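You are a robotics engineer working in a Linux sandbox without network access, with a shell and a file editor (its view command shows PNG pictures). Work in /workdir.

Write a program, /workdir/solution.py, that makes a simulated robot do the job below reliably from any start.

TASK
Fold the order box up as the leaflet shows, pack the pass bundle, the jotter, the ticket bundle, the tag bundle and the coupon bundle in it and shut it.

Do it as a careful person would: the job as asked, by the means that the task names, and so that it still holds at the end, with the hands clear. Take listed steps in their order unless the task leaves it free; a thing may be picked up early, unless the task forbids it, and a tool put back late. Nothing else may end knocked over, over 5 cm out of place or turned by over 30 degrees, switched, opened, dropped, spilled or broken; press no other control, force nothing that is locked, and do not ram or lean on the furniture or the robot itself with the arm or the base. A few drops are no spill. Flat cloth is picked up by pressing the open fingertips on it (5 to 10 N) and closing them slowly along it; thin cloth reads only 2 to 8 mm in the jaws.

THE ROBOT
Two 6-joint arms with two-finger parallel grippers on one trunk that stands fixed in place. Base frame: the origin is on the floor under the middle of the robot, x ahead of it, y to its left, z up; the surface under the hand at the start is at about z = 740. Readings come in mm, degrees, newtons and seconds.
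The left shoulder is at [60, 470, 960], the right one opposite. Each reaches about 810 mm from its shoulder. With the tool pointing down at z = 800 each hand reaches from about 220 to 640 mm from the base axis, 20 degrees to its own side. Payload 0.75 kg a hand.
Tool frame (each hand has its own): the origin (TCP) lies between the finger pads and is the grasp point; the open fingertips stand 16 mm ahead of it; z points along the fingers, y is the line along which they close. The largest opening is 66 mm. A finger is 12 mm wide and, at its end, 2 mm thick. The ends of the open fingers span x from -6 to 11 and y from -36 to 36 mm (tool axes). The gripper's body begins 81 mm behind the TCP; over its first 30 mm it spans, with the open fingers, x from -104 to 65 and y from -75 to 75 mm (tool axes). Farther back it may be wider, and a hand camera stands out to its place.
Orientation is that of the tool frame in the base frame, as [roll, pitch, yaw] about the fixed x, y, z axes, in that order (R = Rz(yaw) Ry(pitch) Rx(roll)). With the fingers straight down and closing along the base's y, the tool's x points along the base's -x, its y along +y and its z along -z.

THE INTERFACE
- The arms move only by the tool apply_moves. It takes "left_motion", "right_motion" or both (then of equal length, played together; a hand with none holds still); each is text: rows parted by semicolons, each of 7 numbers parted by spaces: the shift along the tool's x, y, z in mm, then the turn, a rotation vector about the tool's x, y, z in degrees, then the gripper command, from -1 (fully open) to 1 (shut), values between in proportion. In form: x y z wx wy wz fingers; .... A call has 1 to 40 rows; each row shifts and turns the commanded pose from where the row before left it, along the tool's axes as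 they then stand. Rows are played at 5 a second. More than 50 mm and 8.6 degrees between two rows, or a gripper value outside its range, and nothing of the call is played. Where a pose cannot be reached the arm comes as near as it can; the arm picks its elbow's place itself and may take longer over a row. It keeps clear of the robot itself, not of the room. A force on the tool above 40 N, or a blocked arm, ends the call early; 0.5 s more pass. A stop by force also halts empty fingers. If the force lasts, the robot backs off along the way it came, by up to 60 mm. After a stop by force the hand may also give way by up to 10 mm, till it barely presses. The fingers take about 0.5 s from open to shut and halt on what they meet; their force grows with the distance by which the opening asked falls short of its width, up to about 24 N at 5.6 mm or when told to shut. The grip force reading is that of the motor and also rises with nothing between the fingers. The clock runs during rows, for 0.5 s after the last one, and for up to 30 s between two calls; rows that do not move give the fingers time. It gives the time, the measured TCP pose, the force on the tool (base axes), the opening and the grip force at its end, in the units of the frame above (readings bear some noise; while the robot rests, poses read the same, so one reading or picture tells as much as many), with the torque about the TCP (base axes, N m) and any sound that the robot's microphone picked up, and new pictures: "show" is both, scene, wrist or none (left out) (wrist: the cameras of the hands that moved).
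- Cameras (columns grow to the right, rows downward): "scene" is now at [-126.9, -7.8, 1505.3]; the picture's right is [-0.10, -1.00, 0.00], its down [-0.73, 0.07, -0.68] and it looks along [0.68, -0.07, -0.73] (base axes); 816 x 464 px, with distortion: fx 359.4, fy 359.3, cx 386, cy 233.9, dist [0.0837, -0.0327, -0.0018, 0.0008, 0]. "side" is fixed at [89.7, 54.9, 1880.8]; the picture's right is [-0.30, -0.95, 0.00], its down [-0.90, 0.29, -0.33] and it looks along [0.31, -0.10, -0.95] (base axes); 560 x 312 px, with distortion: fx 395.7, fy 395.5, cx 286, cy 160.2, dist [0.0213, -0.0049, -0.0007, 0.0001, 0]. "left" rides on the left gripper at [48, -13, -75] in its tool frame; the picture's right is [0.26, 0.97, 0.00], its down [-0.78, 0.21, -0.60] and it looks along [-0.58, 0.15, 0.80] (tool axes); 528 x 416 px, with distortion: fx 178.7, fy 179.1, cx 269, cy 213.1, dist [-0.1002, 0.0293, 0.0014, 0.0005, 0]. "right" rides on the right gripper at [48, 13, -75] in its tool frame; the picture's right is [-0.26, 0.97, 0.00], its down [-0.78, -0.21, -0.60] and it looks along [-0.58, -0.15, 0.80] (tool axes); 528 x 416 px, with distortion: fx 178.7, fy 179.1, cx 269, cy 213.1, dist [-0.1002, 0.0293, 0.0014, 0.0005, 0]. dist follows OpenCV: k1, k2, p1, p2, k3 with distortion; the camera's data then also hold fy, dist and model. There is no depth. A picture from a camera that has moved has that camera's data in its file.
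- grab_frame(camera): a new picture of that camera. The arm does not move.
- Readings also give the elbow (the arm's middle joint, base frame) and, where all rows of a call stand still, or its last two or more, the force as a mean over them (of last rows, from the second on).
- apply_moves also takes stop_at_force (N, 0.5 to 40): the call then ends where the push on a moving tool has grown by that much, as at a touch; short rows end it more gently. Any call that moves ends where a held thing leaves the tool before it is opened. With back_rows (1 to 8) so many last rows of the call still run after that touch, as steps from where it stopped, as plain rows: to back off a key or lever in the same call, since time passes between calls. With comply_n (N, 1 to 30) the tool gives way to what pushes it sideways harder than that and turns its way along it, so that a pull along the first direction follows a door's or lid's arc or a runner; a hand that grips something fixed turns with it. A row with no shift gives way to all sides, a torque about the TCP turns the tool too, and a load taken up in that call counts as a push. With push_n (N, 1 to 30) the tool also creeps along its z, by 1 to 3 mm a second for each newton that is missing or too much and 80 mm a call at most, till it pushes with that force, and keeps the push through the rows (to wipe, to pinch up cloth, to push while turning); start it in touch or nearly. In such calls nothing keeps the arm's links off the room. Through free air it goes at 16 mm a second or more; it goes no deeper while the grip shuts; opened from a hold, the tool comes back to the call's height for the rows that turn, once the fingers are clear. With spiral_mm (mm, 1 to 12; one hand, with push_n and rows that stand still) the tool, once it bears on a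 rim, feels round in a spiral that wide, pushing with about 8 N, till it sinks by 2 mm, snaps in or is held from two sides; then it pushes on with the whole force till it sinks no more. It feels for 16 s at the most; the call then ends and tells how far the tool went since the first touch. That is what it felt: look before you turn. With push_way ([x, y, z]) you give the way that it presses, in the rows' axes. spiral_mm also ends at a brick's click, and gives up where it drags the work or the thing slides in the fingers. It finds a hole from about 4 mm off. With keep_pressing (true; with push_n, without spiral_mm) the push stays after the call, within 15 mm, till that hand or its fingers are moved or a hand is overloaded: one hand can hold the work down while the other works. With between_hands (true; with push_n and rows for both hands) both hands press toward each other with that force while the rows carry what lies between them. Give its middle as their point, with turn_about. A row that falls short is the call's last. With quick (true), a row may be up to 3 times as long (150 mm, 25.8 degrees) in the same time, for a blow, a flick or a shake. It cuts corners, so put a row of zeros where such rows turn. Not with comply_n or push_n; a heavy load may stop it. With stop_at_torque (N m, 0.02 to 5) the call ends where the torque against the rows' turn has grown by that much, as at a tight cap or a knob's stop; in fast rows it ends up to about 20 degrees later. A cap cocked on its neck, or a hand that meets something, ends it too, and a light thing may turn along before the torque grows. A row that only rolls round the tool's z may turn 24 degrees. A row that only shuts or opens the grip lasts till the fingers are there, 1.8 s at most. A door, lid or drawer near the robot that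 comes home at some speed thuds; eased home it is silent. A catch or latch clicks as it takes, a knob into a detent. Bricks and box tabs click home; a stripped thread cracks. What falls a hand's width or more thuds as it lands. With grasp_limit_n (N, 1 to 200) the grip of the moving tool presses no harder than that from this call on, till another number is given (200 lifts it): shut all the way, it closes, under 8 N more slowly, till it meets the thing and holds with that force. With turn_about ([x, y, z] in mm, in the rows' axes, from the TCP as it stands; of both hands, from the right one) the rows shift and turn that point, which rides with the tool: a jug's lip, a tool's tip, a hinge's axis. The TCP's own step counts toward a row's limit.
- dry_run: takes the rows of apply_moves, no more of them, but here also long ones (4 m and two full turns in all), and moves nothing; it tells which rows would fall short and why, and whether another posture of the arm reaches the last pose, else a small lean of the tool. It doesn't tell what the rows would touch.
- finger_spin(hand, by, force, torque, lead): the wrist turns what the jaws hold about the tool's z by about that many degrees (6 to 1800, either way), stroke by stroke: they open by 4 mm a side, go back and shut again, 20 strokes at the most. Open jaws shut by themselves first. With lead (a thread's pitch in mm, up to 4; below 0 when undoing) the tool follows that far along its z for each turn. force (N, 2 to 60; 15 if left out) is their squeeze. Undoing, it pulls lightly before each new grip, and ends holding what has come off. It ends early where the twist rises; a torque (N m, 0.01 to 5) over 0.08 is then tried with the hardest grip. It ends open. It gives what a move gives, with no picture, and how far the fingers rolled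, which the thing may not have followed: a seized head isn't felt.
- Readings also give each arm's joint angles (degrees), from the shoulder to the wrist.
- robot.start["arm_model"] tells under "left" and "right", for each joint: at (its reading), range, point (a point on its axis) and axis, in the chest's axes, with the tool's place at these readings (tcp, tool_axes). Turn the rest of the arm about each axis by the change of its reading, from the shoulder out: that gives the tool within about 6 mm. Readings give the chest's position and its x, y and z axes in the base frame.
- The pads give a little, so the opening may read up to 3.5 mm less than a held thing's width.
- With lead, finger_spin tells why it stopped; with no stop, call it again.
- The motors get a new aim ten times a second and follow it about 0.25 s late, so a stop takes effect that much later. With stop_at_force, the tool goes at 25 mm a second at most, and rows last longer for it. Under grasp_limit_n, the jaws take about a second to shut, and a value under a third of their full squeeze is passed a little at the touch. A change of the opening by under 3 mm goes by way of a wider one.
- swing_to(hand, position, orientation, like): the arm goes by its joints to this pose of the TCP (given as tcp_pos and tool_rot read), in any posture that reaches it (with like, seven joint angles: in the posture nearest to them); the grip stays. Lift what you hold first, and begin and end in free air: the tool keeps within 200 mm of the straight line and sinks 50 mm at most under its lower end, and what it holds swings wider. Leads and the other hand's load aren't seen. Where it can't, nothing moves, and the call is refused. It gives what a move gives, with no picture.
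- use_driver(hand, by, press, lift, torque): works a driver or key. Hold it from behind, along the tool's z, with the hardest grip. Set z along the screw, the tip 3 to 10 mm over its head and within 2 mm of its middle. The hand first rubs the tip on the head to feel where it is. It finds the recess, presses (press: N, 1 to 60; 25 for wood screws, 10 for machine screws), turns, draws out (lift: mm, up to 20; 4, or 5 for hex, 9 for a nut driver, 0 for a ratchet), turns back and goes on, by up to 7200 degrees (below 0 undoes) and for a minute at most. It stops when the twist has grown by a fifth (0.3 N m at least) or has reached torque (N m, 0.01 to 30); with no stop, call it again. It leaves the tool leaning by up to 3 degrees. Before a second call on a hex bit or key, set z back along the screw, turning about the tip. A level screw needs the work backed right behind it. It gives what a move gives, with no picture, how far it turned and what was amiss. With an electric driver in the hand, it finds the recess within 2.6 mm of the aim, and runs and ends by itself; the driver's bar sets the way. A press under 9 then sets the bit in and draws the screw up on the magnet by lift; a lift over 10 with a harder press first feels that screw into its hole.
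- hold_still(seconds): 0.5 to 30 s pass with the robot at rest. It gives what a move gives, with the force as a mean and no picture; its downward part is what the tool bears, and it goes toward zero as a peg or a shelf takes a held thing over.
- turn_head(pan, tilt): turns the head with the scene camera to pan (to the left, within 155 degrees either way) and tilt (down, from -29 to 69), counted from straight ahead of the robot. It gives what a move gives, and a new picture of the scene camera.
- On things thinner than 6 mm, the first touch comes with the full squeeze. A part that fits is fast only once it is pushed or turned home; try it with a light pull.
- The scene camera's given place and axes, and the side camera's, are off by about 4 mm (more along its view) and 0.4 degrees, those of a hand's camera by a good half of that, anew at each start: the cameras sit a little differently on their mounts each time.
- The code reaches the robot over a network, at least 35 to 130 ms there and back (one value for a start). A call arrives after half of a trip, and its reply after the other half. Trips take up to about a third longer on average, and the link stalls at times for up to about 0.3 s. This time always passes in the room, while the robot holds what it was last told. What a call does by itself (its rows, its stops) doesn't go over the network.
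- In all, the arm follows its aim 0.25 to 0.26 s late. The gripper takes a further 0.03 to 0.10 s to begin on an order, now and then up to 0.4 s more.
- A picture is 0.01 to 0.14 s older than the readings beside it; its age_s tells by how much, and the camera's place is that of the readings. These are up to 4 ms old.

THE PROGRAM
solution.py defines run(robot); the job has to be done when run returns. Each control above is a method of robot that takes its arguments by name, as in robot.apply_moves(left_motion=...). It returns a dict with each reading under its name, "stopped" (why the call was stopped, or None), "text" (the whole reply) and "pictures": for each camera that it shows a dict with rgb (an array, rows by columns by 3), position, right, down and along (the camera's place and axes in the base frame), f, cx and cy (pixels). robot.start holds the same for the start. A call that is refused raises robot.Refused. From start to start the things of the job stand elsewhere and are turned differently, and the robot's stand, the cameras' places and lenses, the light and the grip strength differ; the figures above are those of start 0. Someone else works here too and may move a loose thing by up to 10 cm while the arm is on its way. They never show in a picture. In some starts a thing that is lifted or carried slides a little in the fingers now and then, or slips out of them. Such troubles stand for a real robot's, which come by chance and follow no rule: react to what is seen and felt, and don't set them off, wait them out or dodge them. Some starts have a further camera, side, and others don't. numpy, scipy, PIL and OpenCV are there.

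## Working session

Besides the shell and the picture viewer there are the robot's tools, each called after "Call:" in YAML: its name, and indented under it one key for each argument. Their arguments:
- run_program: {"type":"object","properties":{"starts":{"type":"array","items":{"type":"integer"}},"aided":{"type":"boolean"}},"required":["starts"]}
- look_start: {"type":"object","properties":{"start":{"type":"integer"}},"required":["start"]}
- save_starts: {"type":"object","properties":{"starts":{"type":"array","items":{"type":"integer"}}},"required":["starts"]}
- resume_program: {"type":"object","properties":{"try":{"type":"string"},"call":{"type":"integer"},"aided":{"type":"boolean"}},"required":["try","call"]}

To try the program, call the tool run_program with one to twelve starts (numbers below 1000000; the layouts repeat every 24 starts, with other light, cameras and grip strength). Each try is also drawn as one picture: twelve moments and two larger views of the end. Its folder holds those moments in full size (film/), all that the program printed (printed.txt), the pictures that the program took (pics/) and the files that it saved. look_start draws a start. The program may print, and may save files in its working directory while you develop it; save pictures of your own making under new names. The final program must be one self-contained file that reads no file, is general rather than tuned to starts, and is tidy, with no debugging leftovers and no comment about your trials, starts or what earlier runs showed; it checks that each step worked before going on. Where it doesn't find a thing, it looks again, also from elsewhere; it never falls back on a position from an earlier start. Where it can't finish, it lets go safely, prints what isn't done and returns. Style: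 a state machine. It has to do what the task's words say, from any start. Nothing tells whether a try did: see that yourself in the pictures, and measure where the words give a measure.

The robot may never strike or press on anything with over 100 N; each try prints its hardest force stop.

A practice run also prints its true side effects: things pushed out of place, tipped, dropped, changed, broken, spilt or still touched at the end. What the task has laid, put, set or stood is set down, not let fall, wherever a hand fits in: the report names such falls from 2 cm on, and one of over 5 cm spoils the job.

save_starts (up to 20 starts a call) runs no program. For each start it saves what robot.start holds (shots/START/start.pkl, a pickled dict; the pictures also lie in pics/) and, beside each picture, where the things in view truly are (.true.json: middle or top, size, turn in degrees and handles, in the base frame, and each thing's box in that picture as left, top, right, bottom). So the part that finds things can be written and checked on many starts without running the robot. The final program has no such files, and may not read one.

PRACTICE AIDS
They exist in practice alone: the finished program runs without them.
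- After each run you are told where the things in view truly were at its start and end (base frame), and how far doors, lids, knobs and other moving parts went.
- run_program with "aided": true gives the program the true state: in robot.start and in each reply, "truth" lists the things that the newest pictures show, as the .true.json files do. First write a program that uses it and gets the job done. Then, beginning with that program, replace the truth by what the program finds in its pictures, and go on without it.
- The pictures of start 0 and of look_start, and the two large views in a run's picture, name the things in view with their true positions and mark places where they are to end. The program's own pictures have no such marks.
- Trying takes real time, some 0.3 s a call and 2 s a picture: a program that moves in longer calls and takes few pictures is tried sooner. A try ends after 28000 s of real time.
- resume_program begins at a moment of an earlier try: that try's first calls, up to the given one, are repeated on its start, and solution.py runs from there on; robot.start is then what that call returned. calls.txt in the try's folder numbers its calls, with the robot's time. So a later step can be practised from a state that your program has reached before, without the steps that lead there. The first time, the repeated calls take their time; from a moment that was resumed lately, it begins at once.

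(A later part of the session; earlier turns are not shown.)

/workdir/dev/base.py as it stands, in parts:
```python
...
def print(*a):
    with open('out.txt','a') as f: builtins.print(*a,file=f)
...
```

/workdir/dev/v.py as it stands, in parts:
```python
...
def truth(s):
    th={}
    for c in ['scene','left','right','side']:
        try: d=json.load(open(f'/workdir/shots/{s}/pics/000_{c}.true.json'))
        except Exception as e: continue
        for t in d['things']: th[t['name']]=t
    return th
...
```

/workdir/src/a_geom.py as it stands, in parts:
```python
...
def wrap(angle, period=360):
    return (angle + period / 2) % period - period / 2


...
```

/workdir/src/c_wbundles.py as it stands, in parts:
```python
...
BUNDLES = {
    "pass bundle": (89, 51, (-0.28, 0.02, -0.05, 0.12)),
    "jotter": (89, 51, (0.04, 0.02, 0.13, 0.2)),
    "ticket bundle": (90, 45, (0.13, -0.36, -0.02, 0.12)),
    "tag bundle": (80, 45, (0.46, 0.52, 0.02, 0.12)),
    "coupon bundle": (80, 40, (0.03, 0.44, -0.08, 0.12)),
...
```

```bash
cd /workdir; python3 dev/l.py 35 0 999 | cut -c1-200; python3 dev/l.py 36 0 999 | cut -c1-200; cat dev/v.py; cat dev/t11.py
```

```text
167 t331 l tip [  2.  208.6  22.2] err [1.9 1.5 2.3] z [ 0.  -0.6 -0.8] F [-0.4 -0.5  0.8] gap 0.0 /0 25.6  
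167 t331 r tip [-20.  -71.8   3.4] err [-0.  -1.7 -0.5] z [ 0.1  0.1 -1. ] F [ 3.3  2.7 22.8] gap 55.9 /56 0.3  
168 t338 l tip [ -0.6 102.9  60.2] err [-0.7 -1.8  2.4] z [ 0.  -0.8 -0.6] F [1.6 0.2 2.9] gap 58.2 /58 1.2  
169 t342 l tip [-8.1 76.  16.8] err [-8.  -1.1 -5.4] z [-0. -0. -1.] F [-2.5  3.   4.6] gap 32.1 /32 0.9  
170 ['right'] ([400.0, 8.0, 741.0], 1.0, 0) {'inner wall': 60.6, 'front wall': 88.3, 'near back ear': 81.5, 'far back ear': 84.2}
171 t345 l tip [-7.5 84.5 14.3] err [-7.4 -3.6  0.3] z [-0.  0. -1.] F [ 1.2 -3.7  1.9] gap 8.4 /0 18.9  
172 ['right'] ([400.0, 7.0, 741.0], 0.0, 0) {'inner wall': 110.1, 'wall top': 70.0, 'near back ear': 81.5, 'far back ear': 84.2, 'near side': 88.3}
173 t347 l tip [-7.1 84.4 13.8] err [-7.1 -3.6  5.8] z [-0.  0. -1.] F [-6.   4.8 25.9] gap 8.4 /0 19.0  
174 ['left'] ([400.0, 7.0, 741.0], 0.0, 0) {'inner wall': 105.5, 'wall top': 74.8, 'near back ear': 81.4, 'far back ear': 84.2}
175 t350 l tip [ 0.6 92.3 71.3] err [ 0.5  3.2 -2.7] z [ 0.  0. -1.] F [-0.5 -0.1 -4.3] gap 29.6 /30 0.0  
176 ['right'] ([400.0, 7.0, 741.0], 0.0, 0) {'wall top': 75.3, 'near back ear': 81.4, 'inner wall': 103.6, 'far back ear': 84.2}
177 t352 r tip [-19.5 -71.3  17.2] err [ 0.5 -1.3 -1.7] z [ 0.1  0.1 -1. ] F [ 0.   0.8 -4.3] gap 55.6 /56 0.1  
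178 t355 l tip [-46.7 151.4 168.4] err [ 0.9  2.  -1.1] z [ 0.2 -0.4 -0.9] F [ 4.2 -4.1 -0.5] gap 65.5 /66 0.0  
178 t355 r tip [ -49.2 -148.7  168. ] err [-1.1  0.2 -1.5] z [ 0.2  0.4 -0.9] F [ 4.4  4.  -0.9] gap 65.7 /66 0.1  
179 ['scene'] ([400.0, 7.0, 741.0], 0.0, 0) {'wall top': 75.3, 'near back ear': 81.4, 'inner wall': 103.6, 'far back ear': 84.2}
180 ['left'] ([400.0, 7.0, 741.0], 0.0, 0) {'wall top': 75.3, 'near back ear': 81.4, 'inner wall': 103.6, 'far back ear': 84.2}
181 ['right'] ([400.0, 7.0, 741.0], 0.0, 0) {'wall top': 75.3, 'near back ear': 81.4, 'inner wall': 103.6, 'far back ear': 84.2}
182 t358 l tip [ 1.2 88.4 69.3] err [1.  1.3 0.3] z [ 0.  0. -1.] F [ 0.7 -1.8  2.2] gap 60.5 /60 0.0  
182 t358 r tip [ -47.3 -146.   168.1] err [-1.1  0.2 -1.5] z [ 0.2  0.4 -0.9] F [ 3.9  3.  -1.6] gap 65.7 /66 0.1  
183 t360 l tip [ 0.4 88.5 55.3] err [0.4 1.5 1.3] z [ 0.  0. -1.] F [ 0.9  0.8 12.3] gap 60.5 /60 0.0  heard: click, click
184 ['left'] ([400.0, 7.0, 741.0], 0.0, 0) {'wall top': 80.9, 'inner wall': 98.2, 'near back ear': 81.4}
185 t361 l tip [ 0.1 89.  55.3] err [-0.   2.   1.3] z [ 0. -0. -1.] F [ 1.   0.5 16.9] gap 60.1 /60 0.1  
186 ['right'] ([400.0, 7.0, 742.0], 0.0, 0) {'wall top': 81.7, 'inner wall': 97.4, 'near back ear': 81.4}
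187 t362 l tip [ 0.1 89.3 55.1] err [-0.   2.3  1.1] z [ 0. -0. -1.] F [ 4.4 -2.8 23. ] gap 60.1 /60 0.0  
188 ['right'] ([400.0, 7.0, 742.0], 0.0, 0) {'wall top': 83.0, 'inner wall': 96.1, 'near back ear': 81.4, 'back wall': -0.6}
189 t364 l tip [-0.  89.7 54.4] err [-0.1  2.8  0.4] z [ 0. -0. -1.] F [ 5.9 -4.5 32.3] gap 60.1 /60 0.0  
190 ['right'] ([400.0, 8.0, 743.0], 0.0, 1) {'near back ear': 81.4, 'back wall': -1.2}
191 t365 l tip [-0.6 89.  66.5] err [-0.6  1.9 -2.5] z [ 0.  0. -1.] F [-0.6  0.8 -3. ] gap 60.5 /60 0.2  
192 ['right'] ([400.0, 8.0, 742.0], 0.0, 0) {'near back ear': 81.4}
193 t368 l tip [-48.  150.3 169.4] err [ 0.   1.3 -0.1] z [ 0.2 -0.4 -0.9] F [ 4.8 -4.7  0.1] gap 64.5 /66 0.0  
193 t368 r tip [ -48.6 -148.9  167.4] err [-1.   0.3 -2.1] z [ 0.2  0.4 -0.9] F [ 3.3  4.1 -0.5] gap 65.7 /66 0.1  
194 ['scene'] ([400.0, 8.0, 742.0], 0.0, 0) {'near back ear': 81.4, 'far back ear': 84.2}
195 ['left'] ([400.0, 8.0, 742.0], 0.0, 0) {'near back ear': 81.4, 'far back ear': 84.2}
196 ['right'] ([400.0, 8.0, 742.0], 0.0, 0) {'near back ear': 81.4, 'far back ear': 84.2}
import json,pickle,glob,sys,time
from PIL import Image
for _f in ('a_geom','b_box','c_vision','c_wbundles'): exec(compile(open('/workdir/src/%s.py'%_f).read(),_f,'exec'))
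np.set_printoptions(precision=1,suppress=True,linewidth=200)
def truth(s):
    th={}
    for c in ['scene','left','right','side']:
        try: d=json.load(open(f'/workdir/shots/{s}/pics/000_{c}.true.json'))
        except Exception as e: continue
        for t in d['things']: th[t['name']]=t
    return th
def rundir(n):
    if str(n).isdigit(): return sorted(glob.glob(f'/workdir/runs/{int(n):03d}_*'))[0]
    if ':' in n: a,b=n.split(':'); return f'/workdir/runs/{int(a):03d}_start{b}'
    return n
def loadlog(n):
    out={}
    with open(rundir(n)+'/log.pkl','rb') as f:
        while True:
            try: d=pickle.load(f); out[d['n']]=d
            except EOFError: break
    return out
def logview(n,d,cam):
    c=dict(d['cams'][cam]); c['rgb']=np.array(Image.open(rundir(n)+'/c%03d_%s.png'%(d['n'],cam)).convert('RGB')); return View(cam,c,d)
def startview(s,cam):
    st=pickle.load(open('/workdir/shots/%d/start.pkl'%s,'rb')); return View(cam,st['pictures'][cam],st)
def overlay(E,v,k=2):
    im=cv2.resize(v.rgb,None,fx=k,fy=k,interpolation=cv2.INTER_CUBIC)
    pn,loc,px,ac=E.outline(v,E.x,np.zeros(6),3); off,f=E.edge_offsets(v,px,ac,3)
    for p,o,g in zip(px,off,f): cv2.circle(im,tuple(int(a*k+k/2) for a in p),1,(0,255,0) if g and abs(o)<1.5 else (255,0,0),-1)
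    return im
exec(open('/workdir/dev/v.py').read())
C=[vec(x,y) for x in (340,600) for y in (-520,-260,0,260,520)]
for s in range(24):
    th=truth(s); E=Estimate(); v=startview(s,'scene'); E.x[PLACE]=*th['order box']['centre'][:2],wrap(th['order box']['yaw']+180); E.cov[PLACE,PLACE]=np.diag([1,1,.1]); E.fit([v],(10,6,4,3))
    line='%2d'%s; t0=time.time()
    for n in BUNDLES:
        p,sc=spot_bundle(E,v,n,C); t=th[n]
        p2,sc2=spot_bundle(E,v,n,[c for c in C if abs(c-t['centre'][:2]).max()>170])
        line+=' | %4.0f %4.0f %.2f/%.2f %4d %4d'%(np.linalg.norm(p[:2]-t['centre'][:2]),wrap(p[2]-t['yaw']),sc,sc2,p2[0],p2[1])
    print(line,'%.1f'%(time.time()-t0))
```

```bash
cd /workdir; python3 dev/l.py 30 156 167 | cut -c1-200 | grep -v " tip"; python3 dev/l.py 31 175 200 | cut -c1-200 | grep -v " tip" | tail -2;  python3 dev/l.py 33 167 200 | cut -c1-200 | grep -v " tip" | tail -2; cat dev/t12.py; python3 - <<'E'
exec(open('/workdir/dev/v.py').read())
for s in range(24):
    th=truth(s); b=th['order box']; print(s,b['centre'][:2],wrap(b['yaw']+180),[ (th[n]['centre'][:2]) for n in BUNDLES], th.get('leaflet',{}).get('centre'),th.get('leaflet',{}).get('yaw'))
E
```

```text
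156 ['left'] ([400.0, 10.0, 742.0], 1.0, 0) {'near back ear': 81.5, 'near front ear': 83.6, 'inner wall': -1.4, 'wall top': 7.1, 'far back ear': 84.2, 'far front ear': 83.5}
160 ['left'] ([399.0, 9.0, 741.0], 1.0, 0) {'inner wall': 6.1, 'wall top': 17.5, 'front wall': 2.2, 'near back ear': 81.5, 'far back ear': 84.2, 'near front ear': 83.6, 'far front ear': 83.5, 'near si
162 ['left'] ([400.0, 8.0, 741.0], 1.0, 0) {'inner wall': 10.5, 'near back ear': 81.5, 'wall top': 67.3, 'front wall': 5.0, 'near front ear': 83.6, 'far front ear': 83.5, 'far back ear': 84.2, 'near s
163 ['right'] ([400.0, 8.0, 741.0], 1.0, 0) {'inner wall': 10.5, 'near back ear': 81.5, 'wall top': 67.3, 'front wall': 5.0, 'near front ear': 83.6, 'far front ear': 83.5, 'far back ear': 84.2, 'near 
165 ['left'] ([400.0, 8.0, 741.0], 1.0, 0) {'inner wall': 1.4, 'wall top': 32.1, 'near back ear': 81.5, 'front wall': 1.0, 'far back ear': 84.2, 'near side': 85.8, 'near front ear': 83.6, 'far front e
166 ['right'] ([400.0, 8.0, 741.0], 1.0, 0) {'inner wall': 1.4, 'wall top': 32.1, 'near back ear': 81.5, 'front wall': 1.0, 'far back ear': 84.2, 'near side': 85.8, 'near front ear': 83.6, 'far front 
180 ['left'] ([404.0, 15.0, 741.0], 0.0, 0) {'inner wall': 60.9, 'wall top': 36.5, 'near front ear': 85.6, 'front wall': 50.0, 'near back ear': 81.2, 'far front ear': 83.7, 'far back ear': 84.1}
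181 ['right'] ([404.0, 15.0, 741.0], 0.0, 0) {'inner wall': 60.9, 'wall top': 36.5, 'near front ear': 85.6, 'front wall': 50.0, 'near back ear': 81.2, 'far front ear': 83.7, 'far back ear': 84.1}
179 ['left'] ([400.0, 8.0, 741.0], 1.0, 0) {'inner wall': 49.0, 'wall top': 41.2, 'near back ear': 81.4, 'near front ear': 85.6, 'front wall': 49.5, 'far back ear': 84.2, 'far front ear': 83.7}
180 ['right'] ([400.0, 8.0, 741.0], 1.0, 0) {'inner wall': 49.0, 'wall top': 41.2, 'near back ear': 81.4, 'near front ear': 85.6, 'front wall': 49.5, 'far back ear': 84.2, 'far front ear': 83.7}
exec(open('/workdir/dev/v.py').read())
np.set_printoptions(precision=2)
L=loadlog(40); rows=[]
for n,name,c,fl in ((200,'pass bundle',(371,366),0),(205,'pass bundle',(370,39),66),(211,'pass bundle',(369,39),3),(213,'jotter',(569,372),0)):
    d=L[n]; E=Estimate(); E.x=d['x']; v=logview(40,d,'left')
    rgb,seen=top_view(E,v,756+fl,c[0]+np.arange(-80,80.),c[1]+np.arange(-80,80.)); f=log_colours(rgb,1.); f=f-np.median(f[:,seen],1)[:,None,None]
    rows.append(np.hstack([rgb*(0.4+0.6*seen[...,None])]+[np.repeat(np.clip(128+k*200,0,255)[...,None],3,2) for k in f]))
    print(f[:,70:90,70:90].mean((1,2)))
Image.fromarray(np.vstack(rows).astype(np.uint8)).resize((1200,960)).save('/workdir/pics/m.png')
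0 [429.0, -9.0] 16.0 [[344.0, 384.0], [547.0, 389.0], [256.0, -279.0], [353.0, -396.0], [571.0, -435.0]] None None
1 [375.0, 85.0] 9.0 [[401.0, 463.0], [558.0, 455.0], [535.0, -418.0], [618.0, -243.0], [412.0, -341.0]] None None
2 [411.0, 80.0] 8.0 [[373.0, 376.0], [561.0, 384.0], [626.0, -300.0], [332.0, -444.0], [509.0, -386.0]] None None
3 [467.0, 58.0] -8.0 [[311.0, 389.0], [520.0, 360.0], [379.0, -480.0], [557.0, -350.0], [546.0, -469.0]] None None
4 [473.0, -9.0] -3.0 [[288.0, 448.0], [497.0, 366.0], [301.0, -449.0], [449.0, -498.0], [287.0, -366.0]] None None
5 [351.0, 1.0] 34.0 [[375.0, 290.0], [501.0, 418.0], [554.0, -429.0], [611.0, -322.0], [311.0, -352.0]] None None
6 [417.0, 192.0] -26.0 [[350.0, 456.0], [517.0, 429.0], [469.0, -415.0], [267.0, -333.0], [407.0, -212.0]] None None
7 [388.0, 69.0] 19.0 [[326.0, 441.0], [283.0, 308.0], [255.0, -315.0], [542.0, -436.0], [386.0, -413.0]] None None
8 [322.0, -22.0] 3.0 [[349.0, 387.0], [377.0, 275.0], [681.0, -368.0], [305.0, -474.0], [548.0, -436.0]] None None
9 [379.0, 79.0] 19.0 [[345.0, 397.0], [472.0, 413.0], [321.0, -290.0], [460.0, -398.0], [645.0, -343.0]] None None
10 [430.0, 64.0] -25.0 [[372.0, 379.0], [592.0, 468.0], [301.0, -394.0], [416.0, -356.0], [579.0, -182.0]] None None
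11 [415.0, 85.0] -30.0 [[356.0, 373.0], [650.0, 256.0], [308.0, -334.0], [460.0, -380.0], [571.0, -178.0]] None None
12 [379.0, 168.0] -26.0 [[282.0, 460.0], [580.0, 442.0], [511.0, -430.0], [340.0, -268.0], [364.0, -401.0]] None None
13 [396.0, 129.0] 24.0 [[280.0, 387.0], [457.0, 434.0], [475.0, -329.0], [335.0, -487.0], [631.0, -307.0]] None None
14 [349.0, 162.0] 6.0 [[260.0, 430.0], [567.0, 387.0], [351.0, -279.0], [445.0, -409.0], [625.0, -249.0]] None None
15 [465.0, 72.0] 5.0 [[376.0, 459.0], [514.0, 382.0], [559.0, -406.0], [312.0, -467.0], [345.0, -328.0]] None None
16 [355.0, -29.0] -27.0 [[326.0, 323.0], [445.0, 409.0], [434.0, -422.0], [537.0, -433.0], [524.0, -286.0]] None None
17 [353.0, -62.0] 13.0 [[361.0, 237.0], [580.0, 320.0], [255.0, -612.0], [329.0, -493.0], [517.0, -464.0]] None None
18 [388.0, -62.0] -21.0 [[320.0, 214.0], [519.0, 336.0], [305.0, -466.0], [509.0, -497.0], [673.0, -378.0]] None None
19 [332.0, -69.0] 15.0 [[293.0, 215.0], [452.0, 295.0], [253.0, -507.0], [392.0, -508.0], [636.0, -550.0]] None None
20 [342.0, 149.0] -22.0 [[288.0, 468.0], [584.0, 410.0], [307.0, -329.0], [559.0, -83.0], [606.0, -295.0]] None None
21 [432.0, 58.0] -28.0 [[314.0, 324.0], [450.0, 337.0], [358.0, -450.0], [282.0, -345.0], [652.0, -446.0]] None None
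22 [408.0, -107.0] -10.0 [[343.0, 255.0], [501.0, 178.0], [614.0, -530.0], [299.0, -540.0], [676.0, -382.0]] None None
23 [365.0, 129.0] 0.0 [[520.0, 348.0], [336.0, 457.0], [298.0, -346.0], [451.0, -383.0], [568.0, -299.0]] None None
```

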